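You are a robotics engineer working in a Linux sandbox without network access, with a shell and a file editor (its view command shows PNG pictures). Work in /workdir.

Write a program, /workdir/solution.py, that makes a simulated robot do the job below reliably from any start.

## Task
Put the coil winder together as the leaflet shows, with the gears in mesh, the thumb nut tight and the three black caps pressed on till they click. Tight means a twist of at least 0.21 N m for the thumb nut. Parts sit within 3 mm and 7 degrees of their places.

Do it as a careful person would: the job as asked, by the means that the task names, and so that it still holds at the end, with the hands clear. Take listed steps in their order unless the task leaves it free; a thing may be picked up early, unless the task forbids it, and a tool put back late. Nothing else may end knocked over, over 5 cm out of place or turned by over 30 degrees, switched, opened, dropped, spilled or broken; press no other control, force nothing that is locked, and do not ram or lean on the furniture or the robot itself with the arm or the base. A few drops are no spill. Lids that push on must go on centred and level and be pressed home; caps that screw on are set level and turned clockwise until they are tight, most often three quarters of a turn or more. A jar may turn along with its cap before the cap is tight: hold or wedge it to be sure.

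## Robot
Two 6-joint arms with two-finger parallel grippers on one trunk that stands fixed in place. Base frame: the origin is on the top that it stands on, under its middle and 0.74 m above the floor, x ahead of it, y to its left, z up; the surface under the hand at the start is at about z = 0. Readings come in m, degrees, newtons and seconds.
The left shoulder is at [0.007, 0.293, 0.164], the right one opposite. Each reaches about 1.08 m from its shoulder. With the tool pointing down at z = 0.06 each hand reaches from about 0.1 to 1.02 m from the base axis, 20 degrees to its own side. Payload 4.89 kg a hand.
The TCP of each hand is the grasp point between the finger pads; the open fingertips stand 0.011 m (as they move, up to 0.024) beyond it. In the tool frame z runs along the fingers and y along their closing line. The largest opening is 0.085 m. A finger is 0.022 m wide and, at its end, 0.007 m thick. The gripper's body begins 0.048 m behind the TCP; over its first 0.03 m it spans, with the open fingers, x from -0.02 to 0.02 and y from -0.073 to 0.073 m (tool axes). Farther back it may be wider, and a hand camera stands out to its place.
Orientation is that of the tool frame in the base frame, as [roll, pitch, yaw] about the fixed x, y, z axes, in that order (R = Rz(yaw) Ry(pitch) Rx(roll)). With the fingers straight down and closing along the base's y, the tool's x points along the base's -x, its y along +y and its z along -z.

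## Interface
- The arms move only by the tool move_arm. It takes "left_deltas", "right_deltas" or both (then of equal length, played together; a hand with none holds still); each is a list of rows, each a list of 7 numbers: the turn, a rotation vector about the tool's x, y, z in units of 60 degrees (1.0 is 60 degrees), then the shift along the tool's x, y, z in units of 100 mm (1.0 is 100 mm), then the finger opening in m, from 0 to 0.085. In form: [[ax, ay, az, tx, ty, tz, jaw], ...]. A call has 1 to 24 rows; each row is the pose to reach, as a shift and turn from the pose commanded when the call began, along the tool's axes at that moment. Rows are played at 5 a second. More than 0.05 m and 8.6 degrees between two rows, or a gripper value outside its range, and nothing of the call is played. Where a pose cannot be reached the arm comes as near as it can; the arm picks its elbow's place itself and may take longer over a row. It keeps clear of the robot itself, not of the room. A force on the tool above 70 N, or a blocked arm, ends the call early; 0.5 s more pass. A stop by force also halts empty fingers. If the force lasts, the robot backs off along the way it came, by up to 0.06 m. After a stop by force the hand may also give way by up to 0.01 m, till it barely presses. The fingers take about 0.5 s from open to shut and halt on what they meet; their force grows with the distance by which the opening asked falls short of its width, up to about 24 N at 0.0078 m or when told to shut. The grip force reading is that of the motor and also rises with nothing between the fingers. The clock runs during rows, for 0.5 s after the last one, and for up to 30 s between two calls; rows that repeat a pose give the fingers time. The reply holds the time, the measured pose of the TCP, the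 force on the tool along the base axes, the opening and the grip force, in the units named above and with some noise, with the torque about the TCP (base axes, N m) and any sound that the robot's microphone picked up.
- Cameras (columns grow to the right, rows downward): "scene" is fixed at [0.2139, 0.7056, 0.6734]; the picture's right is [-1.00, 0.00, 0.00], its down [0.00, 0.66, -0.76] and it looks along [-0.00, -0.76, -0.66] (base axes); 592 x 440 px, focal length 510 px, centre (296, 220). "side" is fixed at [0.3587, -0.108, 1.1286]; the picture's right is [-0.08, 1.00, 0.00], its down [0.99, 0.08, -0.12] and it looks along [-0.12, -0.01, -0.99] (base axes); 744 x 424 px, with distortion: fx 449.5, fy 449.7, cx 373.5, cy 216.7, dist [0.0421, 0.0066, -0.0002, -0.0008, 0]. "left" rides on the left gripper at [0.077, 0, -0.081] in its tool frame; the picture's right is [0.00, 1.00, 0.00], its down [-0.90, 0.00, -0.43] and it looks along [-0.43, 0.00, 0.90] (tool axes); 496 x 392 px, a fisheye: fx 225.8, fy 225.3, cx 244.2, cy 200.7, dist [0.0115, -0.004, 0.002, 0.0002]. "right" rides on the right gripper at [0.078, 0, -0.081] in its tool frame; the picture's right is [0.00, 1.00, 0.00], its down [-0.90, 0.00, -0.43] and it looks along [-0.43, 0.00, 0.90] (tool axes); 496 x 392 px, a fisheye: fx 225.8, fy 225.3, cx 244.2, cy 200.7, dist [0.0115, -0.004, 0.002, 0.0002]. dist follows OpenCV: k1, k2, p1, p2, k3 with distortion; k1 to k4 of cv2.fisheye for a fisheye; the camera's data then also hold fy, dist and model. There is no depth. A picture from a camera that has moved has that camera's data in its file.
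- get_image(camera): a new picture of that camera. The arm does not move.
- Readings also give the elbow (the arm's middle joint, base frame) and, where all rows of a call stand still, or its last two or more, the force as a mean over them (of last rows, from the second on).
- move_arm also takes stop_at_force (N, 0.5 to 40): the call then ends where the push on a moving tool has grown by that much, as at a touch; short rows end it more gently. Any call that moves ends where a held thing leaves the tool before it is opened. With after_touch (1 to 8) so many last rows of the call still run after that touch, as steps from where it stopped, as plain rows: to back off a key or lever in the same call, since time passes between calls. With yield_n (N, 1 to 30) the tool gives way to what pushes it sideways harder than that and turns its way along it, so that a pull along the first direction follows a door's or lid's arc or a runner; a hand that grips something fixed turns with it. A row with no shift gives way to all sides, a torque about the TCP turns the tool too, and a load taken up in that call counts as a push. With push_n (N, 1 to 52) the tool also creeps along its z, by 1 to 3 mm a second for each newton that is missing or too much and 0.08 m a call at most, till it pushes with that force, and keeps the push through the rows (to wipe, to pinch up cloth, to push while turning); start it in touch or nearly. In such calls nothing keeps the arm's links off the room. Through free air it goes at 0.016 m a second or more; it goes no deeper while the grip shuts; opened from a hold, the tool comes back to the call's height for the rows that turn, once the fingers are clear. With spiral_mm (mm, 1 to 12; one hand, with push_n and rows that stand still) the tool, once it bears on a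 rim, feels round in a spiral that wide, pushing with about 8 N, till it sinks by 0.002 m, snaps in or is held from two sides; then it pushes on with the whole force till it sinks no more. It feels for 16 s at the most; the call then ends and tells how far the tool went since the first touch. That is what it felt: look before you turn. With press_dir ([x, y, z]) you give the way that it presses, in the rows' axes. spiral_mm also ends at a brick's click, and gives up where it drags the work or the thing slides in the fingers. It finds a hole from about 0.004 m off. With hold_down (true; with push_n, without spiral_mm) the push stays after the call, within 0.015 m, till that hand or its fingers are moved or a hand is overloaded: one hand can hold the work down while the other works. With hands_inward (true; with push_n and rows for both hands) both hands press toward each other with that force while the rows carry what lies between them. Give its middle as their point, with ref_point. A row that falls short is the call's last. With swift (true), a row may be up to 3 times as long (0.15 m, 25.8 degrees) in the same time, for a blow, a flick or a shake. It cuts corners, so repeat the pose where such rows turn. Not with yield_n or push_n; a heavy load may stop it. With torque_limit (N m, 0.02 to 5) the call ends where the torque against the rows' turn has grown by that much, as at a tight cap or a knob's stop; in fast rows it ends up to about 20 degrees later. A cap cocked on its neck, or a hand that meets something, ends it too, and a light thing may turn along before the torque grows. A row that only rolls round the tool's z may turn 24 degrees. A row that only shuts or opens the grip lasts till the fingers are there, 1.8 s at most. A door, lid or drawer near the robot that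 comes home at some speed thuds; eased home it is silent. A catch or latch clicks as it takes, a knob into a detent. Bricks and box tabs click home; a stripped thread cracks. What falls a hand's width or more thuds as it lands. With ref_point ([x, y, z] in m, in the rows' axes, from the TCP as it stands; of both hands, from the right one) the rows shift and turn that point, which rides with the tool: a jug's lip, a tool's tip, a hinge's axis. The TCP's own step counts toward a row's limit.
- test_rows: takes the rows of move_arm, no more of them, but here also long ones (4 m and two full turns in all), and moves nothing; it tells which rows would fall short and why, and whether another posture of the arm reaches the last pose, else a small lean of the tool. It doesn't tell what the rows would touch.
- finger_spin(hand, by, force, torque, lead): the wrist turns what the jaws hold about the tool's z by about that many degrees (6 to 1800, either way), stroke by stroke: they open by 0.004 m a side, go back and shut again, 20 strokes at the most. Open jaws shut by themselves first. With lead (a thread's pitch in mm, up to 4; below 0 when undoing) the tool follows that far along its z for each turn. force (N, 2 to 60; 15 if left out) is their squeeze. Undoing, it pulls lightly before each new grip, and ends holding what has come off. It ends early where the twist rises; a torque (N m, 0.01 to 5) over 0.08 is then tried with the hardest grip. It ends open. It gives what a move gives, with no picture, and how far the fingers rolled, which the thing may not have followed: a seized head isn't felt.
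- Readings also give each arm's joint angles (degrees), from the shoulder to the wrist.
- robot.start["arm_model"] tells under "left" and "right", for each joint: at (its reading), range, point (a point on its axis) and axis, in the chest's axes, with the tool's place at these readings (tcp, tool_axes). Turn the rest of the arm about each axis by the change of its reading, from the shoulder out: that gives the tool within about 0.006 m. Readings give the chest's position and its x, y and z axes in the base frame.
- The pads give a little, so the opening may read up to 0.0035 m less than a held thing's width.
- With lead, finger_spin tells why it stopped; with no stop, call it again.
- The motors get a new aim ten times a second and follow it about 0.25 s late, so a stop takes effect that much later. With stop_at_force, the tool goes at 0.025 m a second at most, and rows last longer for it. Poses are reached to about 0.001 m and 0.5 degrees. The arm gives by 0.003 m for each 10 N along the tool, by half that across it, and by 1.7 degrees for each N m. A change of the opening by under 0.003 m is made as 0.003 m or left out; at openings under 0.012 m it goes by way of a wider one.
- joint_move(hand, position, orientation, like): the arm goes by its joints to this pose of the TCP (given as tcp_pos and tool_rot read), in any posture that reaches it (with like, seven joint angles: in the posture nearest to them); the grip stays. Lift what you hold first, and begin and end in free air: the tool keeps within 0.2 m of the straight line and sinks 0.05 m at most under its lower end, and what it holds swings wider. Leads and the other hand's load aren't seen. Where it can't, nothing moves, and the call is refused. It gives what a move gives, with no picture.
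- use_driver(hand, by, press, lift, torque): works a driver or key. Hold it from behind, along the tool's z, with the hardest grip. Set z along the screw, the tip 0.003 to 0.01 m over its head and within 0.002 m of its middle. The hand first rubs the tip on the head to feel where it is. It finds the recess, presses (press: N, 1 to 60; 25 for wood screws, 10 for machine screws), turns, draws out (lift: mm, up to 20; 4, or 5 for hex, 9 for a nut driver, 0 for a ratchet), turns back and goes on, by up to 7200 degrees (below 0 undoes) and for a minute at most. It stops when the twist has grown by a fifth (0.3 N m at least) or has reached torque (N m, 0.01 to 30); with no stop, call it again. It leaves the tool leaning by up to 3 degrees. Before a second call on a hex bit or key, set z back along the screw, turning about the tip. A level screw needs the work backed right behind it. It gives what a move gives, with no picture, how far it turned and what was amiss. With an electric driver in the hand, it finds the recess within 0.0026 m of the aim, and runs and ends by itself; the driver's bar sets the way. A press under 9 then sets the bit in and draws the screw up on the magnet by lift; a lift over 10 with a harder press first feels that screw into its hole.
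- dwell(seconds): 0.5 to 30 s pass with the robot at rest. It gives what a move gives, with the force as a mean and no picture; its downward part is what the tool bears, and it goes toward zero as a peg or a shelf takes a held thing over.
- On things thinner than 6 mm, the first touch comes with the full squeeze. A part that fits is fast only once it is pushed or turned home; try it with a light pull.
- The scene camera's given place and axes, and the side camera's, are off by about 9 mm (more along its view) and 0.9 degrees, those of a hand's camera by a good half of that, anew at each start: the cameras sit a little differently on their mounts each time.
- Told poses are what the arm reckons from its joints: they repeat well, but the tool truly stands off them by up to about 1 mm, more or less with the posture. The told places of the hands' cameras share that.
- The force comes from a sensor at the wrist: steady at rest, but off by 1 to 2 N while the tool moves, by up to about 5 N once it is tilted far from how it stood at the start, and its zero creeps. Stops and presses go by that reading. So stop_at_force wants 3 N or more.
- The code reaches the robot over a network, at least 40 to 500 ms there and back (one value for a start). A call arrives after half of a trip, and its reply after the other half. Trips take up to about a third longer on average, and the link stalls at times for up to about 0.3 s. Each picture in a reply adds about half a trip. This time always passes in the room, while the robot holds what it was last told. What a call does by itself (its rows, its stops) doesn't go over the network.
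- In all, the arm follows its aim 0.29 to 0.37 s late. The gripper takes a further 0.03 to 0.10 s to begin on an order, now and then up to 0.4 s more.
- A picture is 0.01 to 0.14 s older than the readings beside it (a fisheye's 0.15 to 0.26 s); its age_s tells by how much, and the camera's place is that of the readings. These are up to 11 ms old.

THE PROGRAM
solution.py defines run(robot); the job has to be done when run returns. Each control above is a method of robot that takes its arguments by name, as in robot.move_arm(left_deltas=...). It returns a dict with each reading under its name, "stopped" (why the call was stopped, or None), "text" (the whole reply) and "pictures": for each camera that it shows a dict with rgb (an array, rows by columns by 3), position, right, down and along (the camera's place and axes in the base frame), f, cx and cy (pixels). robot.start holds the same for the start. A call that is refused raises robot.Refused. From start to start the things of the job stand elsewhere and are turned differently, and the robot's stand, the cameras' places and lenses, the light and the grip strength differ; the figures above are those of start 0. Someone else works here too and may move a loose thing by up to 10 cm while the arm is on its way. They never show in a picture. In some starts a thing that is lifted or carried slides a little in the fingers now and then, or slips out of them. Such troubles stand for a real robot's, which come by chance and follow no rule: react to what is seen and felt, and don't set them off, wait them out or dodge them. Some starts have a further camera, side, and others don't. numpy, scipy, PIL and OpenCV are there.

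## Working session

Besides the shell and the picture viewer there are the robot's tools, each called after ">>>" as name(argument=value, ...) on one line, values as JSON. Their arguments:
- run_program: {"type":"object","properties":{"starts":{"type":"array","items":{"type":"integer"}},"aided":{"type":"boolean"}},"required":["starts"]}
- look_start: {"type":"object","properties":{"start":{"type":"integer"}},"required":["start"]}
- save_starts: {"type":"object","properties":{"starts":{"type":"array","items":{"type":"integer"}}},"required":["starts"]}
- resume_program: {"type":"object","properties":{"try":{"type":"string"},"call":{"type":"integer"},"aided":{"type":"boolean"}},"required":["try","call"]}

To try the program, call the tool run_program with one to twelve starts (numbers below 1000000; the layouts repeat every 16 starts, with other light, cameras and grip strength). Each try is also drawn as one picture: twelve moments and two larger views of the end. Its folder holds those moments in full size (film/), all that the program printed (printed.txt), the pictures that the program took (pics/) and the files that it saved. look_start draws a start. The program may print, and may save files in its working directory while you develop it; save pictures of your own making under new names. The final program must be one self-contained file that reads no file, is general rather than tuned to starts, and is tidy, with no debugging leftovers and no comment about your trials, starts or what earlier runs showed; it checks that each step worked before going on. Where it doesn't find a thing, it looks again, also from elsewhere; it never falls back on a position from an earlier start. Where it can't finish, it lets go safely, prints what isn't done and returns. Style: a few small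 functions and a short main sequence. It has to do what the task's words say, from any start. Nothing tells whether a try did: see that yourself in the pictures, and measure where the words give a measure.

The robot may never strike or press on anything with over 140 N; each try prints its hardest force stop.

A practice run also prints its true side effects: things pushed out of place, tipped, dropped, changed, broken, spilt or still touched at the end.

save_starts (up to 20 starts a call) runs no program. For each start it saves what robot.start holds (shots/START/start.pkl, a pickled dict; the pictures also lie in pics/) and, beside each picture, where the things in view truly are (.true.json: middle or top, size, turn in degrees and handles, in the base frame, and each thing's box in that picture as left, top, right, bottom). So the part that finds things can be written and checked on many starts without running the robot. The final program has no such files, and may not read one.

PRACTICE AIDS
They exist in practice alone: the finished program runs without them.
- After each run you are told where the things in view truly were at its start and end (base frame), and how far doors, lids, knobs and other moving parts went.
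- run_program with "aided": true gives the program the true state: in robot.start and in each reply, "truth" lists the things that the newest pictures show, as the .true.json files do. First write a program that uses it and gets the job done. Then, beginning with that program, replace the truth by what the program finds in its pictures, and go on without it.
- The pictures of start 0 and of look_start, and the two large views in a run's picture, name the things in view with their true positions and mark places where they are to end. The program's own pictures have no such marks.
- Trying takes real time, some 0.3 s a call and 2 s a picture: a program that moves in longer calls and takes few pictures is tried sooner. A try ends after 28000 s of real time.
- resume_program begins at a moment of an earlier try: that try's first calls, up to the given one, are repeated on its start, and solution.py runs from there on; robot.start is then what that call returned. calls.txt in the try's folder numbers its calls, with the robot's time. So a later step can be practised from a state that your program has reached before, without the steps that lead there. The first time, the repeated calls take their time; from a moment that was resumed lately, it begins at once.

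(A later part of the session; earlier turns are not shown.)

```bash
cd /workdir/dev; cat p3_hand.py p4_base.py
```

```text
# ---------------------------------------------------------------- hands

def tool(yaw, lean=0.0):
    """Fingers down with the camera behind them as seen along yaw; lean swings the wrist that way."""
    return Rotation.from_euler("ZY", [yaw, 180.0 + lean], degrees=True)


def fingertips(opening):
    """How far the fingertips stand beyond the TCP."""
    return 0.011 + 0.93 * (np.sqrt(0.05715 ** 2 - (opening / 2 - 0.0049) ** 2) - 0.04304)


def hull(opening):
    """Points on the fingers, their links, the gripper's body, the wrist and the camera, in the tool frame."""
    tip, gap = fingertips(opening), opening / 2
    boxes = [((-0.011, 0.011), (gap, gap + 0.008), (tip - 0.03, tip)),
             ((-0.014, 0.014), (gap, gap + 0.025), (-0.048, tip - 0.035)),
             ((-0.02, 0.02), (0.0, 0.073), (-0.09, -0.048)), ((0.04, 0.1), (0.0, 0.025), (-0.1, -0.055)),
             ((-0.045, 0.045), (0.0, 0.045), (-0.18, -0.1)), ((-0.06, 0.06), (0.0, 0.06), (-0.31, -0.2))]
    points = np.array([point for box in boxes for point in product(*(np.linspace(*span, 6) for span in box))])
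    return np.r_[points, points * [1, -1, 1]]


class Hand:
    def __init__(self, robot, side):
        self.robot, self.side = robot, side
        self.root = at_height(robot.start["arm_model"][side]["point"][0], 0.0)
        self.outward = np.sign(self.root[1])
        self.home = np.array([0.37, 0.025 + 0.315 * self.outward, 0.30])
        self.mount = np.zeros(6)      # correction to the told place of its camera
        self.base = None              # pose of the winder's base as this hand finds it
        self.columns = {}             # what stands in the way, as upright cylinders: x, y, radius and top
        self.bench = Bench()
        self.mishaps = {}             # where it lost or missed a part
        self.misses = []              # places and yaws at which a grasp failed
        self.part = None              # what it holds
        self.load = np.zeros(3)       # the foot of that part in the tool frame
        self.slant = 0.0              # the lean at which that part stands upright
        self.askew = 180.0            # the base's yaw less the hand's when that part goes on
        self.jaw = OPEN
        self.clicks = 0
        self.read(robot.start)

    def read(self, reply):
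        self.text = reply["text"]
        self.clicks += "snap" in self.text or "click" in self.text
        self.pos = np.array(reply[self.side + "_tcp_pos"], float)
        self.rot = Rotation.from_euler("xyz", reply[self.side + "_tool_rot"], degrees=True)
        self.width = reply[self.side + "_gripper_width"]
        self.holds = reply[self.side + "_gripper_force"] > 0.6 and self.width > 0.008
        joints = reply[self.side + "_joint angles"]
        wound = self.outward * (joints[6] - joints[0])
        self.yaw = wound + wrap(bearing(self.rot.apply([0, 1, 0])) - 90.0 - wound)
        back = -self.rot.apply(UP)
        self.lean = np.degrees(np.arctan2(back @ heading(self.yaw), back[2]))
        return reply["stopped"]

    @property
    def foot(self):
        return self.pos + self.rot.apply(self.load)

    def on_base(self, place):
        return self.base[:3] + turn(self.base[3]).apply(place)

    def rows(self, poses):
        """Poses given in the base frame, as the robot takes them."""
        back = self.rot.inv()
        rows = [[*(back * rot).as_rotvec(degrees=True) / 60, *back.apply(pos - self.pos) * 10, self.jaw]
                for pos, rot in poses]
        return {self.side + "_deltas": np.array(rows).tolist()}

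    def play(self, poses, **options):
        try:
            return self.read(self.robot.move_arm(**self.rows(poses), **options))
        except self.robot.Refused as refusal:
            raise Trouble(refusal) from refusal

    def move(self, pos, yaw=None, lean=0.0, pace=1.0, **options):
        """Goes along a straight line; tells why it was stopped, if it was."""
        goal = np.r_[pos, self.yaw if yaw is None else yaw, lean]
        for _ in range(5):
            start = np.r_[self.pos, self.yaw, self.lean]
            way = goal - start
            count = int(max(np.linalg.norm(way[:3]) / 0.035, np.linalg.norm(way[3:]) / 8.0) / pace) + 1
            marks = start + way * np.minimum(np.arange(1, count + 2) / count, 1)[:24, None]
            stopped = self.play([(m[:3], tool(*m[3:])) for m in marks], **options)
            if stopped or count < 24:
                break
        return stopped

    def touch(self, pos, lean=0.0):
        """Creeps towards pos until it meets something."""
        return self.move(pos, lean=lean, pace=0.06, stop_at_force=4)

    def go(self, pos, yaw=None, lean=0.0):
        """A move through free air, which has to arrive."""
        stopped = self.move(pos, yaw, lean)
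        if stopped or np.linalg.norm(self.pos - pos) > 0.02:
            raise Trouble(stopped or f"a place is out of the {self.side} hand's reach")

    def rise(self, z):
        if self.pos[2] < z - 0.003:
            self.go(at_height(self.pos, z), lean=self.lean)

    def travel(self, pos, yaw, lean=0.0, height=CLEAR):
        """Goes to the given height, across, and up or down to pos."""
        height = max(height, min(pos[2], self.pos[2]))
        if abs(self.pos[2] - height) > 0.003:
            self.go(at_height(self.pos, height), lean=self.lean)
        if lean > self.lean + 5:
            self.go(self.pos, yaw, lean)
        self.go(at_height(pos, height), yaw, lean)
        if abs(pos[2] - height) > 0.003:
            self.go(pos, yaw, lean)

    def still(self, rows=3, **options):
        return self.play([(self.pos, self.rot)] * rows, **options)

    def grip(self, opening):
        self.jaw = float(np.clip(opening, 0.0, OPEN))
        return self.still()

    def look(self):
        return View(self.robot.get_image(camera=self.side)["pictures"][self.side], self.pos, self.mount)

    def park(self):
        self.jaw = OPEN
        if np.linalg.norm(self.pos - self.home) > 0.01:
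            self.travel(self.home, 0.0)

    def can_reach(self, pos, yaw, lean):
        """Not where the arm folds up, comes down low, swings its elbow out beyond its foot or runs out of twist."""
        back = -tool(yaw, lean).apply(UP)
        wrist = pos + 0.242 * back - self.root
        reach = np.hypot(*wrist[:2])
        if not 0.256 < reach < 0.8:
            return False
        ahead = heading(bearing(wrist) + self.outward * np.degrees(np.arcsin(0.134 / reach)))
        tilt = np.arctan2(back @ ahead, back[2])
        out, up = wrist @ ahead - 0.1 * np.cos(tilt), wrist[2] - 0.164 + 0.1 * np.sin(tilt)
        span = np.hypot(out, up)
        rise = np.arctan2(up, out) + np.arccos(min((0.425 ** 2 + span ** 2 - 0.392 ** 2) / (0.85 * span), 1.0))
        return up > 0.01 and self.outward * 0.425 * np.cos(rise) * ahead[1] < 0.058 and abs(yaw - bearing(ahead)) < 160

    def room(self, pos, yaw, lean, opening, wary=True):
        """The least gap between the hand at this pose and the winder or, if wary, whatever may stand on the bench."""
        points = pos + tool(yaw, lean).apply(hull(opening))
        u, v, z = turn(-self.base[3]).apply(points - self.base[:3]).T
        beside = np.maximum(abs(u) - PLATE_SIZE[0], abs(v) - PLATE_SIZE[1])
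        gaps = [np.maximum(beside, z - PLATE_SIZE[2]),
                np.where(wary & (beside > 0.035) & (z > RIM + 0.003), z - self.bench.height(points), 1.0)]
        gaps += [np.maximum(apart(points.T, column) - column[2], z - column[3]) for column in self.columns.values()]
        return np.min(gaps)

    def may_go(self, marks):
        """Asks the robot whether the hand would get through these positions, yaws and leans."""
        path = np.array([np.r_[self.pos, self.yaw, self.lean], *marks])
        steps = np.concatenate([np.linspace(a, b, 4)[1:] for a, b in zip(path, path[1:])])
        return "fall short" not in self.robot.test_rows(**self.rows([(m[:3], tool(*m[3:])) for m in steps]))["text"]


# ---------------------------------------------------------------- the base of the winder

PLATE_SIZE = (0.1344, 0.0543, 0.012)          # half its length, half its width and its height
DECK = 0.014


def base_outline():
    """Edges of the base plate, its label and its washers; x runs from the spool to the crank."""
    length, width, z = PLATE_SIZE
    return joined([line((-0.125, width), (0.125, width), z, 40), line((-0.125, -width), (0.015, -width), z, 24),
                   line((0.103, -width), (0.127, -width), z, 6), line((0.03, -0.0385), (0.09, -0.0385), DECK, 12),
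                   *(line((x, 0.018 * s), (x, 0.05 * s), z, 8) for x in (-length, length) for s in (-1, 1)),
                   *(line((x, -0.049), (x, -0.0415), DECK, 3) for x in (0.025, 0.0955))])


def base_edges(view, around, half, yaws):
    """The base as one picture shows it: its pose and edges, or None."""
    pose = search(view, base_outline(), at_height(around, 0.0), half, yaws, 0.002)
    pose, edges, share = settle(view, base_outline(), pose, (7, 4, 2), [0.01, 0.01, 0.01, 3.0])
    return (pose, edges) if share > 0.35 else None


def calibrate(views, sightings):
    """The camera's mount and the base's pose that agree best with all pictures."""
    points = base_outline()
    start = np.r_[np.zeros(6), sightings[0][0][[0, 1, 3]]]

    def misfit(x):
        there = placed(points, [x[6], x[7], 0.0, x[8]])[0]
        for view in views:
            view.remount(x[:6])
        return np.concatenate([view.misfit(there, seen[1]) for view, seen in zip(views, sightings)] + [20 * x[:6]])

    for loss, scale in (("soft_l1", 1.0), ("cauchy", 0.3)):
        fit = least_squares(misfit, start, loss=loss, f_scale=scale, x_scale=[1e-3] * 8 + [0.3], max_nfev=30)
        start = fit.x
    return fit.x[:6], np.array([fit.x[6], fit.x[7], 0.0, fit.x[8]]), np.median(abs(fit.fun))


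def find_base(hand):
    """Finds the base, and from pictures of it how this hand's camera sits on its mount."""
    for x, y in ((0.38, 0.0), (0.38, 0.12), (0.38, -0.12)):
        hand.travel(np.array([x, y, 0.30]), 0.0)
        views = [hand.look()]
        sightings = [base_edges(views[0], (x - 0.08, y), 0.16, np.arange(-130.0, -49.0, 2.0))]
        if sightings[0] is None:
            continue
        rough = sightings[0][0]
        near, far = -0.095 * hand.outward, 0.03 * hand.outward
        for along, yaw in ((far, -90), (near, -90), (near, 0), (far, 0), (far, 90), (near, 90)):
            hand.travel(at_height(rough, 0.0) + turn(rough[3]).apply([along, 0.03 * (yaw == 0), CLEAR]), yaw)
            view = hand.look()
            sighting = base_edges(view, rough, 0.03, rough[3] + np.array([-2.0, 0.0, 2.0]))
            if sighting:
                views.append(view)
                sightings.append(sighting)
        mount, base, misfit = calibrate(views, sightings)
        if len(views) >= 5 and misfit < 0.5:
            hand.mount, hand.base = mount, base
            hand.bench.survey(views[0])
            return
    raise Trouble("the base was not found")
```

```bash
cd /workdir/dev; cat p5_parts.py p6_pick.py
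```

```text
# ---------------------------------------------------------------- the parts

TRAY, RIM = 0.004, 0.016                      # heights of a tray's floor and rim
PAINTS = {
    "red": lambda r, g, b: r > 1.9 * g,
    "yellow": lambda r, g, b: (r > 0.95 * g) & (r < 1.6 * g) & (b < 0.88 * g) & (r > 80),
    "brass": lambda r, g, b: (r > 0.95 * g) & (r < 1.6 * g) & ((b < 0.88 * g) | (g > 215)) & (r > 80),
    "pink": lambda r, g, b: (r > 0.97 * g) & (r < 1.6 * g) & (b > 0.92 * g) & (b < 1.2 * g) & (r > 150),
    "white": lambda r, g, b: (abs(r - g) < 0.11 * g) & (abs(b - g) < 0.13 * g) & (g > 85),
    "black": lambda r, g, b: (r + b > 1.89 * g) & (r < 1.25 * g) & (b < 130) & ((r > 0.88 * g) | (g < 95)),
    "grey": lambda r, g, b: (r + b > 1.89 * g) & (r < 1.25 * g) & ((r > 0.88 * g) | ((g < 95) & (b < 130))),
    "blue": lambda r, g, b: (r < 0.92 * g) & (b > 1.08 * g),
    "mat": lambda r, g, b: (r < 0.92 * g) & (b < 1.08 * g),
    "ground": lambda r, g, b: r < 0.9 * g,
}


@dataclass(eq=False)
class Part:
    name: str
    paint: str
    radius: float                 # of the face that shows from above
    face: float                   # height of that face above the part's foot
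    rims: tuple                   # its sharp edges
    width: float                  # where the fingers take it
    tips: float                   # height of the fingertips above its foot
    body: tuple = ()              # its shape as cylinders (radius, bottom, top); a fallen part is taken by the first
    lobes: tuple = None           # number, radius and height of its teeth or corners
    skirt: tuple = None           # edges at its foot, which show only from their own side
    leeway: float = 55.0          # the tilt from which it drops onto its foot when let go


def rims(*circles):
    return joined([circle(radius, z, round(radius * 2000) + 12) for radius, z in circles])


def square(half, z):
    corners = [half * np.sqrt(2) * heading(yaw) for yaw in range(0, 361, 90)]
    return joined([line(0.9 * a + 0.1 * b, 0.1 * a + 0.9 * b, z, 14) for a, b in zip(corners, corners[1:])])


HUB = rims((0.0097, 0.02), (0.0043, 0.02))
PAD = Part("brake pad", "red", 0.02, 0.008, rims((0.0198, 0.008), (0.0047, 0.008)), 0.04, 0.0015,
           ((0.02, 0.0, 0.008),))
SPOOL = Part("spool", "black", 0.027, 0.04, rims((0.0267, 0.04), (0.005, 0.04)), 0.054, 0.022,
             ((0.026, 0.0, 0.04),), leeway=38.0)
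PLATE = Part("pressure plate", "yellow", 0.016, 0.008, rims((0.0156, 0.008), (0.0047, 0.008)), 0.032, 0.0015,
             ((0.016, 0.0, 0.008),))
NUT = Part("thumb nut", "white", 0.015, 0.016, rims((0.0147, 0.016), (0.0045, 0.016)), 0.03, 0.004,
           ((0.015, 0.006, 0.016), (0.008, 0.0, 0.006)), leeway=28.0)
PULLEY = Part("guide pulley", "pink", 0.017, 0.014, rims((0.0171, 0.014), (0.0044, 0.014)), 0.034, 0.0015,
              ((0.017, 0.0, 0.014),))
PINION = Part("chuck pinion", "brass", 0.008, 0.036, rims((0.008, 0.036), (0.0034, 0.036)), 0.016, 0.018,
              ((0.008, 0.012, 0.036), (0.0135, 0.0, 0.01)), (12, 0.012, 0.01), leeway=28.0)
IDLER = Part("idler gear", "white", 0.018, 0.012, HUB, 0.02, 0.0115,
             ((0.0195, 0.0, 0.01), (0.01, 0.01, 0.02)), (18, 0.018, 0.01))
CRANK = Part("crank gear", "yellow", 0.026, 0.012, HUB, 0.056, 0.002,
             ((0.0275, 0.0, 0.01), (0.01, 0.01, 0.02)), (26, 0.026, 0.01))
CAP = Part("cap", "black", 0.0085, 0.014, rims((0.0084, 0.0138)), 0.017, 0.003,
           ((0.0085, 0.0, 0.014),), skirt=rims((0.0083, 0.0)), leeway=33.0)
MANDREL = Part("mandrel", "black", 0.007, 0.0265, None, 0.014, 0.017,
               ((0.0068, 0.0145, 0.0265), (0.0025, 0.0, 0.0145), (0.002, 0.0265, 0.056)), leeway=18.0)
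HOLDER = Part("holder", "black", 0.024, 0.018, square(0.0238, 0.018), 0.048, 0.0,
              lobes=(4, 0.029, 0.018), skirt=square(0.0238, 0.0))
REVERSIBLE = (PAD, SPOOL, PLATE, PULLEY)


def painted(colours, paint):
    return PAINTS[paint](*np.moveaxis(colours, -1, 0))


class Bench:
    """How high things may stand on the bench, going by the colours in pictures from above."""
    MIDDLE, HALF, CELL = np.array([0.4, 0.0, 0.0]), 0.64, 0.004

    def __init__(self):
        self.cells = self.padded = np.float32(0.062)

    def survey(self, view):
        _, colours, seen = view.plan(self.MIDDLE, self.HALF, self.CELL)
        cells = np.select([seen & painted(colours, "mat"), seen & painted(colours, "ground")], [0.0, RIM], 0.062)
        self.cells = np.minimum(self.cells, cv2.medianBlur(cells.astype(np.float32), 3))
        bulky = cv2.blur(np.float32(self.cells > 2 * RIM), (23, 23)) > 0.5
        self.padded = cv2.dilate(np.where(bulky, np.float32(0.3), self.cells), np.ones((5, 5)))

    def height(self, points, padded=True):
        where = np.moveaxis((points - self.MIDDLE + self.HALF) / self.CELL, -1, 0)
        return map_coordinates(self.padded if padded else self.cells, where[1::-1], order=0, mode="nearest")

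    def bare(self, spot):
        return not self.height(at_height(spot, 0.0) + rims((0.012, 0.0), (0.028, 0.0), (0.044, 0.0))[0]).any()


def ring(view, centre, radius, z):
    return view.colours(view.pixels(circle(radius, z, 360)[0] + centre[:3]))


def phase(view, part, foot):
    """The bearing of one of the part's teeth or corners."""
    if not part.lobes:
        return 0.0
    count, radius, z = part.lobes
    within, across, beyond = (ring(view, foot, share * radius, z) for share in (0.78, 1.0, 1.3))
    return -np.degrees(np.angle(np.fft.fft(across @ np.median(within - beyond, 0))[count])) / count


def handle(view, foot):
    """The bearing of the crank's black handle."""
    dark = [painted(ring(view, foot, 0.018, z), "black") for z in (0.014, 0.022, 0.03, 0.038)]
    return np.degrees(np.angle(np.prod(dark, 0) @ np.exp(1j * np.radians(np.arange(360)))))


def patches(points, marked, sought, radius, bore, least):
    """Where the marks of a plan form a round patch, among the sought points, and how well it stands out."""
    step = apart(points[0, 0], points[0, 1])
    ticks = np.arange(-round(0.05 / step), round(0.05 / step) + 1) * step
    out = np.hypot(*np.meshgrid(ticks, ticks))
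    inside, around = (out < radius) & (out >= bore), abs(out - 1.2 * radius - 0.007) < 0.004
    score = sought * cv2.filter2D(marked.astype(np.float32), -1, inside / inside.sum() - around / around.sum())
    for _ in range(12):
        best = np.unravel_index(score.argmax(), score.shape)
        if score[best] < least:
            return
        yield points[best], score[best]
        score[np.linalg.norm(points - points[best], axis=2) < 1.8 * radius] = 0.0


def outline_of(view, part, pose):
    """The edges of a part that show in this view."""
    if part.skirt is None:
        return part.rims
    points, tangents = placed(part.skirt, pose)
    sight = (view.place - points) / np.linalg.norm(view.place - points, axis=1)[:, None]
    facing = (np.cross(tangents, UP) * sight).sum(1) > 0.1
    return joined([part.rims, (part.skirt[0][facing], part.skirt[1][facing])])


def measure(view, part, foot, reach, doubt):
    """The pose of a part that stands within reach of foot, and the share of its edges that is found there."""
    yaw = phase(view, part, foot)
    outline = outline_of(view, part, np.r_[foot, yaw])
    pose = search(view, outline, foot, reach, yaw + np.array([0, -5, 5] if part is HOLDER else [0]), 0.0007)
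    pose, _, share = settle(view, outline, pose, (2.5, 2, 1.5), [*doubt, 2.0])
    return np.r_[pose[:3], phase(view, part, pose)], share


def bore_shows(views, centre, end):
    """Above 0 if this end of a cap has a dark bore, below 0 if it is plain, 0 if no picture shows it."""
    frame, darkness = Rotation.align_vectors([end], [UP])[0], []
    for view in views:
        if (view.place - centre) @ end > 0.3 * np.linalg.norm(view.place - centre):
            middle, rim = (view.colours(view.pixels(centre + frame.apply(rims(*circles)[0]))).sum(1) for circles in
                           (((0.001, 0.007), (0.002, 0.007), (0.003, 0.007)), ((0.0062, 0.007),)))
            darkness.append(0.62 - np.percentile(middle, 20) / np.median(rim))
    return max(darkness, default=0.0)


def loose(view, part, centre, half, step):
    """Likely places of a loose part near centre, each with its merit (1 at best), the likeliest first."""
    points, colours, seen = view.plan(at_height(centre, TRAY + part.face), half + 0.05, step)
    sought = seen & (abs(points[..., :2] - centre[:2]).max(2) <= half)
    found = []
    for face, stands_out in patches(points, seen & painted(colours, part.paint), sought, part.radius,
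                                    0.0 if part is CAP else 0.004, 0.35):
        foot = at_height(face, TRAY)
        if painted(ring(view, foot, part.radius + 0.03, 0.0), "ground").mean() < 0.55:
            continue
        in_tray = painted(ring(view, foot, 1.2 * part.radius + 0.008, 0.0), "blue").mean() > 0.4
        pose, share = measure(view, part, at_height(foot, TRAY * in_tray), 0.009, (0.004, 0.004, 0.00001))
        if part is not CAP or bore_shows([view], pose[:3] + 0.007 * UP, UP) <= 0:
            found.append((pose, share * stands_out))
    return sorted(found, key=lambda sight: -sight[1])


# ---------------------------------------------------------------- finding and taking upright parts

LIFT = 0.06
LEAST_LEAN, MOST_LEAN = -24.0, 60.0


def outlooks(hand, near):
    """Pictures of the bench from one place after another, the nearer place first."""
    places = sorted([hand.home, np.array([0.40, hand.base[1], 0.30])], key=lambda place: apart(place, near))
    hand.jaw = OPEN
    for which, yaw in ((0, 0.0), (1, 0.0), (1, 90.0), (1, -90.0), (0, -90.0), (0, 90.0)):
        hand.travel(places[which], yaw)
        view = hand.look()
        hand.bench.survey(view)
        yield view


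def off_base(hand, view, part, pose):
    """Is this a part of its own, rather than something that stands on the base?"""
    face = pose[:3] + part.face * UP
    for z in (DECK, 0.04, 0.07, 0.094):
        seen = face + (view.place - face) * (z - face[2]) / (view.place[2] - face[2])
        u, v, _ = turn(-hand.base[3]).apply(seen - hand.base[:3])
        if abs(u) < 0.14 and abs(v) < (0.055 if z == DECK else 0.03):
            return False
    return True


def standing(hand, part):
    """Places where the part seems to stand: clear sightings at once, doubtful ones after all outlooks."""
    doubtful = []
    for view in outlooks(hand, hand.base if part is HOLDER else hand.home):
        found = [sight for sight in loose(view, part, view.place, 0.3, 0.002) if off_base(hand, view, part, sight[0])]
        note("outlook", [(p[:3].round(3).tolist(), round(m, 2)) for p, m in found[:3]])
        if found and found[0][1] > 0.42:
            yield found.pop(0)[0]
        doubtful += found
    for pose, merit in sorted(doubtful, key=lambda sight: -sight[1])[:3]:
        if merit > 0.3:
            yield pose


def grasp_pose(part, foot, yaw, lean):
    """Where the TCP has to be; a leaning finger takes the part near its lowest corner."""
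    aside = 0.008 * min(lean / 30.0, 1.0)
    contact = foot[:3] + (part.tips + (0.011 - aside) * np.sin(np.radians(lean))) * UP
    return contact + tool(yaw, lean).apply([aside, 0.0, -fingertips(part.width)])


def approaches(hand, foot):
    """The yaws and leans with which the hand can take a part here, the handiest first."""
    outward = bearing(foot[:3] - hand.root)
    for lean in range(0, 45, 4):
        for aside in sorted(range(-90, 91, 15), key=abs):
            if hand.can_reach(at_height(foot, 0.1 if lean else CLEAR), outward + aside, lean):
                yield outward + aside, lean


def first_free(hand, grasp, width, options):
    """The first of these yaws and leans with which the arm gets to its grasp clear of the winder and the robot."""
    options = list(options)
    roomy = (angles for angles in options if min(hand.room(grasp(*angles) + z * UP, *angles, opening, wary=False)
                                                 for z, opening in ((0.0, width + 0.014), (LIFT, OPEN))) > 0.002)
    for yaw, lean in islice(chain(roomy, options), 40):
        pos = grasp(yaw, lean)
        above = pos - LIFT * tool(yaw, lean).apply(UP)
        if hand.may_go([[*mark, yaw, lean] for mark in (above, pos, pos + LIFT * UP)]):
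            return yaw, lean
        note("not free", round(yaw), lean)
    raise Trouble("it lies out of reach")


def clutter(view, contact, width, yaw):
    """How far the places for the two fingers are from plain ground."""
    out, along = np.meshgrid(width / 2 + np.arange(0.004, 0.016, 0.002), np.arange(-0.012, 0.013, 0.002))
    worst = 0.0
    for side in (-1, 1):
        points = contact + np.multiply.outer(side * out, heading(yaw + 90))
        colours = view.colours(view.pixels(points + np.multiply.outer(along, heading(yaw))))
        worst = max(worst, 1.0 - painted(colours, "ground").mean() + colours.std((0, 1)).max() / 60)
    return max(worst, 0.45)


def hover(hand, part, pose):
    """Goes over a part and looks again, following it if it has moved; gives its pose and the picture, or None."""
    for _ in range(3):
        hand.jaw = OPEN
        yaw, lean = first_free(hand, partial(grasp_pose, part, pose), part.width, approaches(hand, pose))
        above = grasp_pose(part, pose, yaw, lean) - LIFT * tool(yaw, lean).apply(UP)
        hand.travel(above, yaw, lean, height=0.11 if lean else CLEAR)
        view = hand.look()
        found = loose(view, part, pose, 0.11, 0.0012)
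        note("hover", [(p[:3].round(4).tolist(), round(m, 2)) for p, m in found[:3]])
        found = [p for p, merit in found if merit > 0.45 and off_base(hand, view, part, p)]
        if not found:
            break
        aim, pose = pose, min(found, key=lambda p: apart(p, pose))
        if apart(aim, pose) < 0.012:
            return pose, view
    back_out(hand)


def back_out(hand):
    """Comes upright and clear of everything, away from the arm's foot."""
    hand.rise(0.1)
    if apart(hand.pos, hand.root) < 0.29:
        hand.go(at_height(hand.home, CLEAR), lean=hand.lean)
    hand.rise(CLEAR)
    if abs(hand.lean) > 2:
        hand.go(hand.pos)


def close_on(hand, part, width):
    """Squeezes the part, the soft pad lightly; tells whether there is something of that width between the fingers."""
    hand.grip(width - (0.0035 if part is PAD else 0.014))
    return hand.holds and hand.width > width - 0.0045


def take(hand, part, foot, yaw, lean):
    hand.jaw = min(part.width + 0.014, OPEN)
    grasp = grasp_pose(part, foot, yaw, lean)
    hand.go(grasp - 0.045 * tool(yaw, lean).apply(UP), yaw, lean)
    if hand.move(grasp, yaw, lean, stop_at_force=5):
        hand.misses.append((foot, yaw))
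        raise Trouble("the fingers met something beside it")
    if not close_on(hand, part, part.width) or hand.width > part.width + 0.0045:
        raise Trouble("it is not in the hand")
    hand.part, hand.slant, hand.askew = part, lean, 180.0
    hand.load = hand.rot.inv().apply(foot[:3] - hand.pos) * [1, 0, 1]


def release(hand):
    hand.grip(hand.width + 0.014)
    hand.part = None
    hand.rise(hand.pos[2] + LIFT)


def missed(hand, place, yaw, radius=0.01):
    """How often a move like this one has failed here."""
    return sum(apart(place, there) < radius and abs(wrap(yaw - tried, 180.0)) < 25 for there, tried in hand.misses)


def bare_spot(hand, leans):
    """A bare spot on the bench, and a yaw at which the hand has room for these leans over it."""
    def drawback(spot, yaw):
        gap = min(hand.room(spot + (0.025 - lean / 6000) * UP, yaw, lean, 0.07) for lean in leans)
        return (apart(spot, hand.home) + 0.5 * apart(spot, hand.base) + 0.0005 * abs(yaw)
                - 30 * min(gap, 0.012) + 9 * (gap < 0.002) + missed(hand, spot, yaw, 0.1))

    spots = [np.array([x, y, 0.0]) for x in np.arange(0.15, 0.56, 0.025) for y in np.arange(-0.4, 0.41, 0.025)]
    options = [(spot, yaw) for spot in filter(hand.bench.bare, spots) for yaw in range(-120, 121, 15)
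               if all(hand.can_reach(spot + z * UP, yaw, lean) for z in (0.015, CLEAR) for lean in leans)]
    for spot, yaw in sorted(options, key=lambda option: drawback(*option))[:60]:
        if hand.may_go([[*spot[:2], z, yaw, lean] for lean in leans for z in (CLEAR, 0.015)]):
            note("lane", spot.round(3), yaw, round(drawback(spot, yaw), 3), np.round(leans))
            return spot, yaw
    raise Trouble("there is no room to set it down")


def carry(hand, pos, yaw, lean):
    """Brings a load to pos, leaning the hand only once it is there."""
    back_out(hand)
    if abs(lean) > 2:
        hand.travel(at_height(pos, CLEAR), yaw)
    hand.travel(pos, yaw, lean)


def put_down(hand):
    """Sets what the hand holds on a bare spot, as near upright as the hand can turn it; gives that spot."""
    back_out(hand)
    lean = np.clip(hand.slant - 90.0 * (hand.part is MANDREL), 0.0, MOST_LEAN)
    again = hand.part is MANDREL or abs(hand.slant - lean) > hand.part.leeway
    spot, yaw = bare_spot(hand, (LEAST_LEAN * again, 0.0, lean))
    pos = spot - tool(yaw, lean).apply(hand.load)
    hand.misses.append((spot, yaw))
    carry(hand, at_height(pos, max(pos[2] + 0.02, 0.045)), yaw, lean)
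    hand.misses.pop()
    hand.touch(at_height(pos, 0.005), lean)
    release(hand)
    back_out(hand)
    return spot


def grasp_angles(hand, part, pose, view):
    """The yaw and lean for a grasp; the crank is taken with its handle in line with the camera."""
    options = list(approaches(hand, pose))
    outward, lean = options[0]
    options.sort(key=lambda option: clutter(view, pose[:3] + part.tips * UP, part.width, option[0])
                 + missed(hand, pose, option[0]) + 0.02 * option[1] + 0.001 * abs(option[0] - hand.yaw))
    if part is CRANK and not lean and not missed(hand, pose, handle(view, pose)):
        options.insert(0, (outward + wrap(handle(view, pose) - outward, 180.0), 0))
    return first_free(hand, partial(grasp_pose, part, pose), part.width, options)


def take_upright(hand, part, pose):
    """Takes a part that stands near pose, setting it down in between if it cannot be taken as it has to go on."""
    for _ in range(2):
        sight = hover(hand, HOLDER if part is MANDREL else part, pose)
        if not sight:
            return
        pose, view = sight
        if part is MANDREL:
            return take(hand, part, at_height(pose, 0.004), hand.yaw, 0.0)
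        yaw, lean = grasp_angles(hand, part, pose, view)
        take(hand, part, pose, yaw, lean)
        if part is CRANK:
            hand.askew = wrap(handle(view, pose) - yaw)
        if not lean and abs(wrap(hand.askew, 180.0)) < 5:
            return
        pose = put_down(hand)
```

```bash
cd /workdir/dev; cat p7_fallen.py p8_fit.py
```

```text
# ---------------------------------------------------------------- parts that have fallen

def drum(radius, bottom, top):
    return np.r_[circle(radius, bottom, 20)[0], circle(radius, top, 20)[0]]


def silhouette(drums, shape):
    mask = np.zeros(shape, np.uint8)
    for pixels in np.round(16 * drums).astype(np.int32):
        cv2.fillConvexPoly(mask, cv2.convexHull(pixels), 1, shift=4)
    return mask


def clues(hand, view, part):
    """The picture at twice its size as 1 where the part may be, -1 for ground and 0.3 for other things."""
    pixels = np.stack(np.meshgrid(*(np.arange(2 * size) / 2 for size in view.rgb.shape[1::-1])), -1)
    colours = cv2.GaussianBlur(view.colours(pixels), (0, 0), 1.2)
    known = np.array([[x, y, 0.0] + drum(radius + 0.001, min(DECK, top / 2), top)
                      for x, y, radius, top in hand.columns.values()])
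    own = painted(colours, "grey" if part in (SPOOL, MANDREL) else part.paint)
    own &= silhouette(2 * view.pixels(known), own.shape) == 0
    light = colours.mean(2)
    ground = painted(colours, "ground") & (light > 0.7 * cv2.medianBlur(light.astype(np.uint8), 121))
    return (np.select([own, ground], [1.0, -1.0], 0.3) * view.free(pixels)).astype(np.float32)


def sample(picture, pixels):
    return map_coordinates(picture, 2 * np.moveaxis(pixels, -1, 0)[::-1], order=0)


def strays(hand, part):
    """Places of patches in the part's colour that lie where there was bare ground, those near the mishap first."""
    mishap = hand.mishaps.get(part, hand.base)
    views, found, tried = list(outlooks(hand, hand.home)), [], []
    holders = [sight for view in views[:2] for sight in loose(view, HOLDER, hand.base, 0.3, 0.002)
               if sight[1] > 0.35 and off_base(hand, view, HOLDER, sight[0])]
    if holders:
        x, y = max(holders, key=lambda sight: sight[1])[0][:2]
        hand.columns.update(holder=(x, y, 0.033, HOLDER.face), pin=(x, y, 0.007, 0.01 if part is MANDREL else 0.06))
    for view in views:
        points, _, seen = view.plan(at_height(view.place, 0.012), 0.4, 0.002)
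        flat = np.moveaxis(points, -1, 0)
        sought = seen & (flat[0] > 0.09) & (apart(flat, hand.root) > 0.14) & (apart(flat, hand.root) < 0.75)
        own = (sample(clues(hand, view, part), view.pixels(points)) > 0.9) & (hand.bench.height(points, False) < 0.02)
        found += [patch for patch in patches(points, own, sought, part.body[0][0], 0.0, 0.2)
                  if painted(ring(view, patch[0], 0.06, 0.0), "ground").mean() > 0.5]
    for centre, score in sorted(found, key=lambda patch: apart(patch[0], mishap) - 0.5 * patch[1]):
        misses = sum(apart(centre, there) < 0.02 for there, _ in hand.misses)
        if len(tried) < 4 and misses < 4 and all(apart(centre, other) > 0.025 for other in tried):
            tried.append(centre)
            note("stray", centre.round(3), round(score, 2))
            yield centre


def views_round(hand, centre):
    """Close pictures of a place from three sides, as far as the hand gets round it."""
    outward = bearing(centre - hand.root)
    station = hand.root + max(apart(centre, hand.root), 0.3) * heading(outward)
    hand.jaw, views = OPEN, []
    for side in (-115, 0, 115):
        for aside, z in sorted(product((0, -20, 20, -40, 40), (0.065, 0.09, 0.115, CLEAR)),
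                               key=lambda option: abs(option[0]) + 1000 * option[1]):
            yaw = outward + side + aside
            pos = station - 0.02 * heading(yaw) + z * UP
            if (hand.room(pos, yaw, 0.0, OPEN) > 0.008 and hand.can_reach(at_height(pos, CLEAR), yaw, 0.0)
                    and hand.may_go([[*at_height(pos, CLEAR), yaw, 0.0], [*pos, yaw, 0.0]])):
                hand.travel(pos, yaw)
                views.append(hand.look())
                break
    return views


def stands_flat(views, part, near):
    """Where the part's foot is, if the pictures agree that it stands on the mat or on a tray's floor."""
    sights = [pose[:3] for view in views for pose, merit in loose(view, part, near, 0.02, 0.0012)[:1] if merit > 0.45]
    note("flat", len(sights), np.ptp(sights, axis=0).max().round(4) if sights else 0)
    if len(sights) > 1 and np.ptp(sights, axis=0).max() < 0.0036:
        return np.mean(sights, 0)


def fit_shape(views, maps, part, near):
    """The centre and axis at which the part's shape covers the clues best, and how well (1 at best)."""
    radius, bottom, top = part.body[0]
    middle = np.average([(a + b) / 2 for _, a, b in part.body], weights=[r * r * (b - a) for r, a, b in part.body])
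    shape = np.array([drum(*cylinder) for cylinder in part.body]) - middle * UP
    ticks = np.arange(-0.024, 0.025, 0.002)
    grid = at_height(near, 0.0) + np.array(list(product(ticks, ticks, np.arange(0.004, 0.06, 0.002))))
    centre = grid[np.argmax(sum(sample(cv2.GaussianBlur(clue, (0, 0), 1400 * radius), view.pixels(grid))
                                for view, clue in zip(views, maps)))]
    corners = [np.maximum(2 * view.pixels(centre) - 150, 0).astype(int) for view in views]
    crops = [clue[y:y + 300, x:x + 300] for clue, (x, y) in zip(maps, corners)]

    def cover(x):
        points = centre + 0.01 * x[:3] + shape @ Rotation.from_rotvec([*x[3:], 0.0]).as_matrix().T
        return [silhouette(2 * view.pixels(points) - corner, crop.shape)
                for view, corner, crop in zip(views, corners, crops)]

    def cost(x):
        awry = abs(np.hypot(*x[3:]) - np.pi / 2) if part is CAP else 0.0
        return 2000 * awry - sum(cv2.mean(crop, mask)[0] * cv2.countNonZero(mask)
                                 for crop, mask in zip(crops, cover(x)))

    def refine(x, size, count):
        simplex = x + size * np.eye(6, 5)
        return minimize(cost, x, method="Nelder-Mead", options={"initial_simplex": simplex, "maxfev": count}).x

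    tilts = [(90, 20)] if part is CAP else [(10, 120), (50, 30), (90, 20), (130, 30), (170, 120)]
    starts = [np.r_[0, 0, 0, np.radians(tilt) * heading(yaw)[:2]] for tilt, gap in tilts for yaw in range(0, 360, gap)]
    rough = sorted((refine(x, 0.3, 60) for x in sorted(starts, key=cost)[:30]), key=cost)
    best = min((refine(refine(x, 0.2, 120), 0.1, 120) for x in rough[:6]), key=cost)
    merits = [cv2.mean(crop, mask)[0] - np.mean(crop[cv2.dilate(mask, np.ones((21, 21)))
                                                     > cv2.dilate(mask, np.ones((7, 7)))] > 0.9)
              for crop, mask in zip(crops, cover(best))]
    axis = Rotation.from_rotvec([*best[3:], 0.0]).apply(UP)
    return centre + 0.01 * best[:3] + ((bottom + top) / 2 - middle) * axis, axis, np.mean(merits)


def cap_axis(views, centre, axis):
    """A fallen cap lies on its side or on its top; its foot is the end with the bore."""
    along = heading(bearing(axis))
    upward, forward, backward = (bore_shows(views, centre, end) for end in (UP, along, -along))
    note("bore", np.round([upward, forward, backward], 2))
    return -UP if upward > 0.3 else along if backward > forward else -along


def examine(hand, views, part, near):
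    """The centre and the axis (from foot to top) of a part that does not stand as it should, or None."""
    centre, axis, merit = fit_shape(views, [clues(hand, view, part) for view in views], part, near)
    level = abs(axis[2]) > 0.9
    if part is CAP:
        axis = cap_axis(views, centre, axis)
    elif part in REVERSIBLE:
        axis *= np.sign(axis[2])
    elif part in (NUT, IDLER, CRANK) and abs(axis[2]) > 0.35:
        upended = hand.bench.bare(centre) if level else part is not NUT
        axis *= np.sign(axis[2]) * (-1.0 if upended else 1.0)
    note("lie", centre.round(4), "tilt", round(np.degrees(np.arccos(axis[2]))), "to", round(bearing(axis)), "merit", round(merit, 2))
    return (centre, axis) if merit > 0.3 else None


def slant_of(part, axis, yaw, lean):
    """The lean that stands a part with this axis upright, once it is taken at this yaw and lean."""
    tilt = np.degrees(np.arctan2(axis @ heading(yaw), axis[2]))
    return MOST_LEAN + wrap(lean - tilt - MOST_LEAN, 180.0 if part in REVERSIBLE and abs(tilt) > 45 else 360.0)


def seize(hand, part, centre, axis, view):
    """Takes a fallen part, if it can in such a way that leaning the hand will stand it up."""
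    radius, bottom, top = part.body[0]

    def span(yaw):
        crooked = abs(axis @ heading(yaw + 90))
        return 2 * radius * np.sqrt(1 - crooked ** 2) + (top - bottom) * crooked

    def grasp(yaw, lean, depth=0.002):
        return centre + tool(yaw, lean).apply([np.clip(0.003 + lean / 4000, 0.0, 0.008), 0.0,
                                               depth - fingertips(span(yaw))])

    def drawback(yaw, lean):
        crooked = abs(axis @ heading(yaw + 90))
        short = max(abs(slant_of(part, axis, yaw, lean) - MOST_LEAN / 2) - MOST_LEAN / 2, 90 * crooked ** 2)
        gap = hand.room(grasp(yaw, lean), yaw, lean, span(yaw) + 0.012)
        return (min(crooked, 1.3 - crooked if len(part.body) == 1 else 1.0) * (0.6 if part is CAP else 2.0)
                + (short > part.leeway) * (0.2 + 0.006 * short) + 0.004 * abs(lean)
                + (gap < 0.002) * (1.0 - 40 * gap) + missed(hand, centre, yaw) + 0.5 * clutter(view, centre, span(yaw), yaw))

    yaws = bearing(axis) + np.arange(-360, 361, 15)
    options = [(yaw, lean) for yaw in yaws for lean in np.arange(LEAST_LEAN, 45, 8)
               if hand.can_reach(at_height(centre, 0.1), yaw, lean)]
    yaw, lean = first_free(hand, grasp, 2 * radius, sorted(options, key=lambda option: drawback(*option)))
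    note("seize", round(yaw), lean, "slant", round(slant_of(part, axis, yaw, lean)), "drawback", round(drawback(yaw, lean), 2))
    hand.jaw = min(span(yaw) + 0.012, OPEN)
    back = -tool(yaw, lean).apply(UP)
    hand.travel(at_height(grasp(yaw, lean) + 0.04 * back, CLEAR), yaw, lean)
    hand.misses.append((centre, yaw))
    if (hand.move(grasp(yaw, lean) + 0.04 * back, yaw, lean, stop_at_force=6)
            or hand.touch(grasp(yaw, lean, 0.007), lean)):
        hand.go(hand.pos + 0.0015 * back, yaw, lean)
    if (hand.pos - grasp(yaw, lean)) @ back > 0.006 or not close_on(hand, part, min(span(yaw), 2 * radius)):
        raise Trouble("the fingers did not get hold of it")
    hand.misses.pop()
    hand.part, hand.slant, hand.askew = part, slant_of(part, axis, yaw, lean), -35.0
    hand.load = (hand.rot.inv().apply(centre - hand.pos) * [1, 0, 1]
                 - (bottom + top) / 2 * tool(0.0, hand.slant).inv().apply(UP))


def righted(hand, part):
    """Finds fallen parts and stands them up on a bare spot; a mandrel, which cannot stand, is kept in the hand."""
    for place in strays(hand, part):
        for _ in range(5):
            views = views_round(hand, place)
            foot = None if part is MANDREL else stands_flat(views, part, place)
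            if foot is not None:
                yield foot
            lie = len(views) > 1 and examine(hand, views, part, place)
            if not lie:
                break
            seize(hand, part, *lie, views[0])
            if part is MANDREL and 0 < hand.slant < MOST_LEAN + part.leeway:
                yield place
            place = put_down(hand)


def pick(hand, part):
    """Finds the part and takes it; after a mishap it is first looked at from all sides."""
    searches = [standing(hand, HOLDER if part is MANDREL else part), righted(hand, part)]
    for pose in chain(*searches[::-1 if part in hand.mishaps else 1]):
        if not hand.part:
            take_upright(hand, part, pose)
        if hand.part:
            return
    raise Trouble("it was not found")


# ---------------------------------------------------------------- fitting parts

SPOOL_POST = (-0.0976, 0.0, 0.088)            # tips of the posts on the base
PULLEY_POST = (-0.0356, -0.022, 0.059)
PINION_POST = (0.0162, 0.0, 0.030)
IDLER_POST = (0.0467, 0.0, 0.046)
CRANK_POST = (0.0912, 0.0, 0.046)
CHUCK = (0.0162, 0.0, 0.0518)
TABS = ((-0.146, 0.0, 0.005), (0.146, 0.0, 0.005))


@dataclass
class Step:
    part: Part
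    post: tuple
    seat: float                   # height of the part's foot once it is set on
    finish: object = None         # what has to be done to it then


def over(hand, step, z, yaw):
    """Where the TCP has to be for the held part's foot to stand over its post at this height."""
    return at_height(hand.on_base(step.post), z) - tool(yaw, hand.slant).apply(hand.load)


def line_up(hand, step):
    yaw = wrap(hand.base[3] - hand.askew)
    carry(hand, over(hand, step, step.post[2] + 0.012, yaw), yaw, hand.slant)


def mesh(hand, step):
    """Turns a gear to and fro under a light push until its teeth have dropped between its neighbour's."""
    yaw = hand.yaw
    for aside in (20, -20, 25, -25, 25, -25):
        if hand.foot[2] > step.seat + 0.007:
            hand.move(hand.pos, yaw + aside, pace=0.35, push_n=3)
            note("foot", round(hand.foot[2], 4))
    hand.touch(over(hand, step, step.seat - 0.003, hand.yaw))
    if hand.foot[2] > step.seat + 0.007:
        raise Trouble("its teeth did not mesh")
    if step.part is CRANK:
        hand.move(over(hand, step, hand.foot[2] + 0.0005, yaw), yaw, pace=0.5)


def lower(hand, step):
    """Slides the held part down its post, feeling for the bore if it bears on the tip, and lets it go."""
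    entered = max(step.post[2] - 0.005, step.seat + 0.0015)
    goal = over(hand, step, step.seat - 0.003, hand.yaw)
    hand.touch(at_height(goal, max(goal[2], step.post[2] - 0.045)), hand.slant)
    note("foot", round(hand.foot[2], 4), "seat", step.seat)
    for width in (4, 8):
        if hand.foot[2] > entered:
            hand.still(push_n=8, spiral_mm=width, press_dir=hand.rot.inv().apply(-UP).tolist())
            note("foot", round(hand.foot[2], 4))
    if hand.foot[2] > entered:
        raise Trouble("it did not go on")
    if step.part in (IDLER, CRANK):
        mesh(hand, step)
    release(hand)


def on_post(hand, step):
    """The height of the part's foot on its post, or None if it is not there."""
    part, post = step.part, hand.on_base(step.post)
    above = at_height(post, max(post[2] + 0.045 + 0.02 * (part in (SPOOL, MANDREL)), 0.11))
    hand.jaw = OPEN
    if abs(hand.lean) > 2:
        back_out(hand)
    hand.travel(above, hand.base[3] + 180, height=above[2] if apart(above, hand.pos) < 0.01 else CLEAR)
    view = hand.look()
    if part in (CAP, MANDREL):
        dark = painted(ring(view, at_height(post, step.seat), 0.004, part.face - 0.008), "black").mean()
        note("on post", round(dark, 2))
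        return step.seat if dark > 0.65 else None
    sights = []
    for z in np.arange(step.seat - 0.008 * (part is NUT), post[2] + 0.001, 0.003):
        pose, _, share = settle(view, part.rims, np.r_[post[:2], z, 0.0], (2.5, 1.5), (0.0005, 0.0005, 0.002, 0.001))
        if share > 0.25 and painted(ring(view, pose, 0.7 * part.radius, part.face), part.paint).mean() > 0.72:
            sights.append((share, pose[2]))
    note("on post", np.round(max(sights, default=(0, 0)), 4), "seat", step.seat)
    return max(sights, default=(0.0, None))[1]


def tighten(hand, step, height):
    """Spins the nut down its thread until the wrist feels the twist."""
    take(hand, NUT, at_height(hand.on_base(step.post), height), hand.yaw, 0.0)
    hand.part, hand.jaw = None, NUT.width + 0.014
    for _ in range(6):
        stopped = hand.read(hand.robot.finger_spin(hand=hand.side, by=1800, force=24, torque=0.3, lead=1.5))
        if stopped:
            break
        hand.move(at_height(hand.on_base(step.post), hand.pos[2]))
    release(hand)
    if "torque asked" not in str(stopped) or (on_post(hand, step) or 1.0) > 0.0805:
        raise Trouble("it is not tight")


def press(hand, step, height):
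    """Presses the cap with shut fingertips, harder and harder until it clicks."""
    hand.grip(0.0)
    top = at_height(hand.on_base(step.post), height + CAP.face + fingertips(0.0))
    hand.go(top + 0.008 * UP)
    hand.touch(top - 0.004 * UP)
    note("cap top off", round(hand.pos[2] - top[2], 4))
    for force in (15, 30, 48):
        if not hand.clicks:
            hand.still(7, push_n=force)
    note("cap top off", round(hand.pos[2] - top[2], 4), hand.clicks)
    hand.rise(hand.pos[2] + LIFT)
    if not hand.clicks:
        raise Trouble("it did not click")


STEPS = [Step(PAD, SPOOL_POST, 0.014), Step(SPOOL, SPOOL_POST, 0.022), Step(PAD, SPOOL_POST, 0.062),
         Step(PLATE, SPOOL_POST, 0.070), Step(NUT, SPOOL_POST, 0.0854, tighten), Step(PULLEY, PULLEY_POST, 0.035),
         Step(PINION, PINION_POST, 0.0158), Step(IDLER, IDLER_POST, 0.0158), Step(CRANK, CRANK_POST, 0.0158),
         Step(CAP, PULLEY_POST, 0.051, press), Step(CAP, IDLER_POST, 0.0385, press),
         Step(CAP, CRANK_POST, 0.0385, press), Step(MANDREL, CHUCK, 0.037)]


def map_winder(hand, done):
    """Notes the posts with their washers, the tabs and the parts that are on so far as things in the way."""
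    posts = (SPOOL_POST, PULLEY_POST, PINION_POST, IDLER_POST, CRANK_POST)
    columns = [(post, 0.004, post[2]) for post in posts] + [(post, 0.008, 0.016) for post in posts]
    columns += [(tab, 0.016, tab[2]) for tab in TABS] + [((u, -0.045, 0), 0.009, DECK) for u in np.arange(0.03, 0.1, 0.01)]
    columns += [(step.post, radius, min(step.seat + top, 0.094)) for step in done for radius, _, top in step.part.body]
    columns += [(np.add(step.post, [0.018, 0, 0]), 0.008, 0.054) for step in done if step.part is CRANK]
    hand.columns.update(enumerate((*hand.on_base(place)[:2], radius, top) for place, radius, top in columns))


def let_go(hand):
    """Sets down what the hand still holds and comes clear."""
    if hand.part and hand.holds:
        hand.mishaps[hand.part] = put_down(hand)
    else:
        release(hand)
        back_out(hand)


def fit(hand, step):
    """Does one step of the leaflet, going by what the hand's camera shows on the post after each move."""
    hand.clicks = 0
    for attempt in range(12):
        try:
            if hand.part or hand.pos[2] < 0.1 or abs(hand.lean) > 2:
                let_go(hand)
            height = on_post(hand, step) if attempt else None
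            if height is None:
                if attempt:
                    hand.mishaps.setdefault(step.part, hand.pos)
                pick(hand, step.part)
                line_up(hand, step)
                lower(hand, step)
            elif height > step.seat + 0.0085:
                take(hand, step.part, at_height(hand.on_base(step.post), height), hand.yaw, 0.0)
                lower(hand, step)
            else:
                return step.finish and step.finish(hand, step, height)
        except Trouble as trouble:
            print(f"{step.part.name}: {trouble}")
            note("TROUBLE", step.part.name, trouble)
            hand.mishaps[step.part] = hand.pos
    raise Trouble(f"the {step.part.name} could not be fitted")


def withdraw(hand):
    try:
        if hand.part or hand.pos[2] < 0.1:
            let_go(hand)
        hand.park()
    except (Trouble, hand.robot.Refused) as trouble:
        print(f"the {hand.side} hand could not be parked: {trouble}")


def run(robot):
    left, right = Hand(robot, "left"), Hand(robot, "right")
    done = []
    try:
        for hand, other in ((right, left), (left, right)):
            other.park()
            find_base(hand)
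        for step in STEPS:
            robot.tag = step.part.name
            note("STEP", step.part.name)
            hand, other = (left, right) if step.part in (PAD, SPOOL, PLATE, NUT, PULLEY) else (right, left)
            other.park()
            map_winder(hand, done)
            fit(hand, step)
            done.append(step)
    except (Trouble, robot.Refused) as trouble:
        print(f"{trouble}; not done:", ", ".join(step.part.name for step in STEPS[len(done):]))
        note("GAVE UP", trouble)
    withdraw(left)
    withdraw(right)
```

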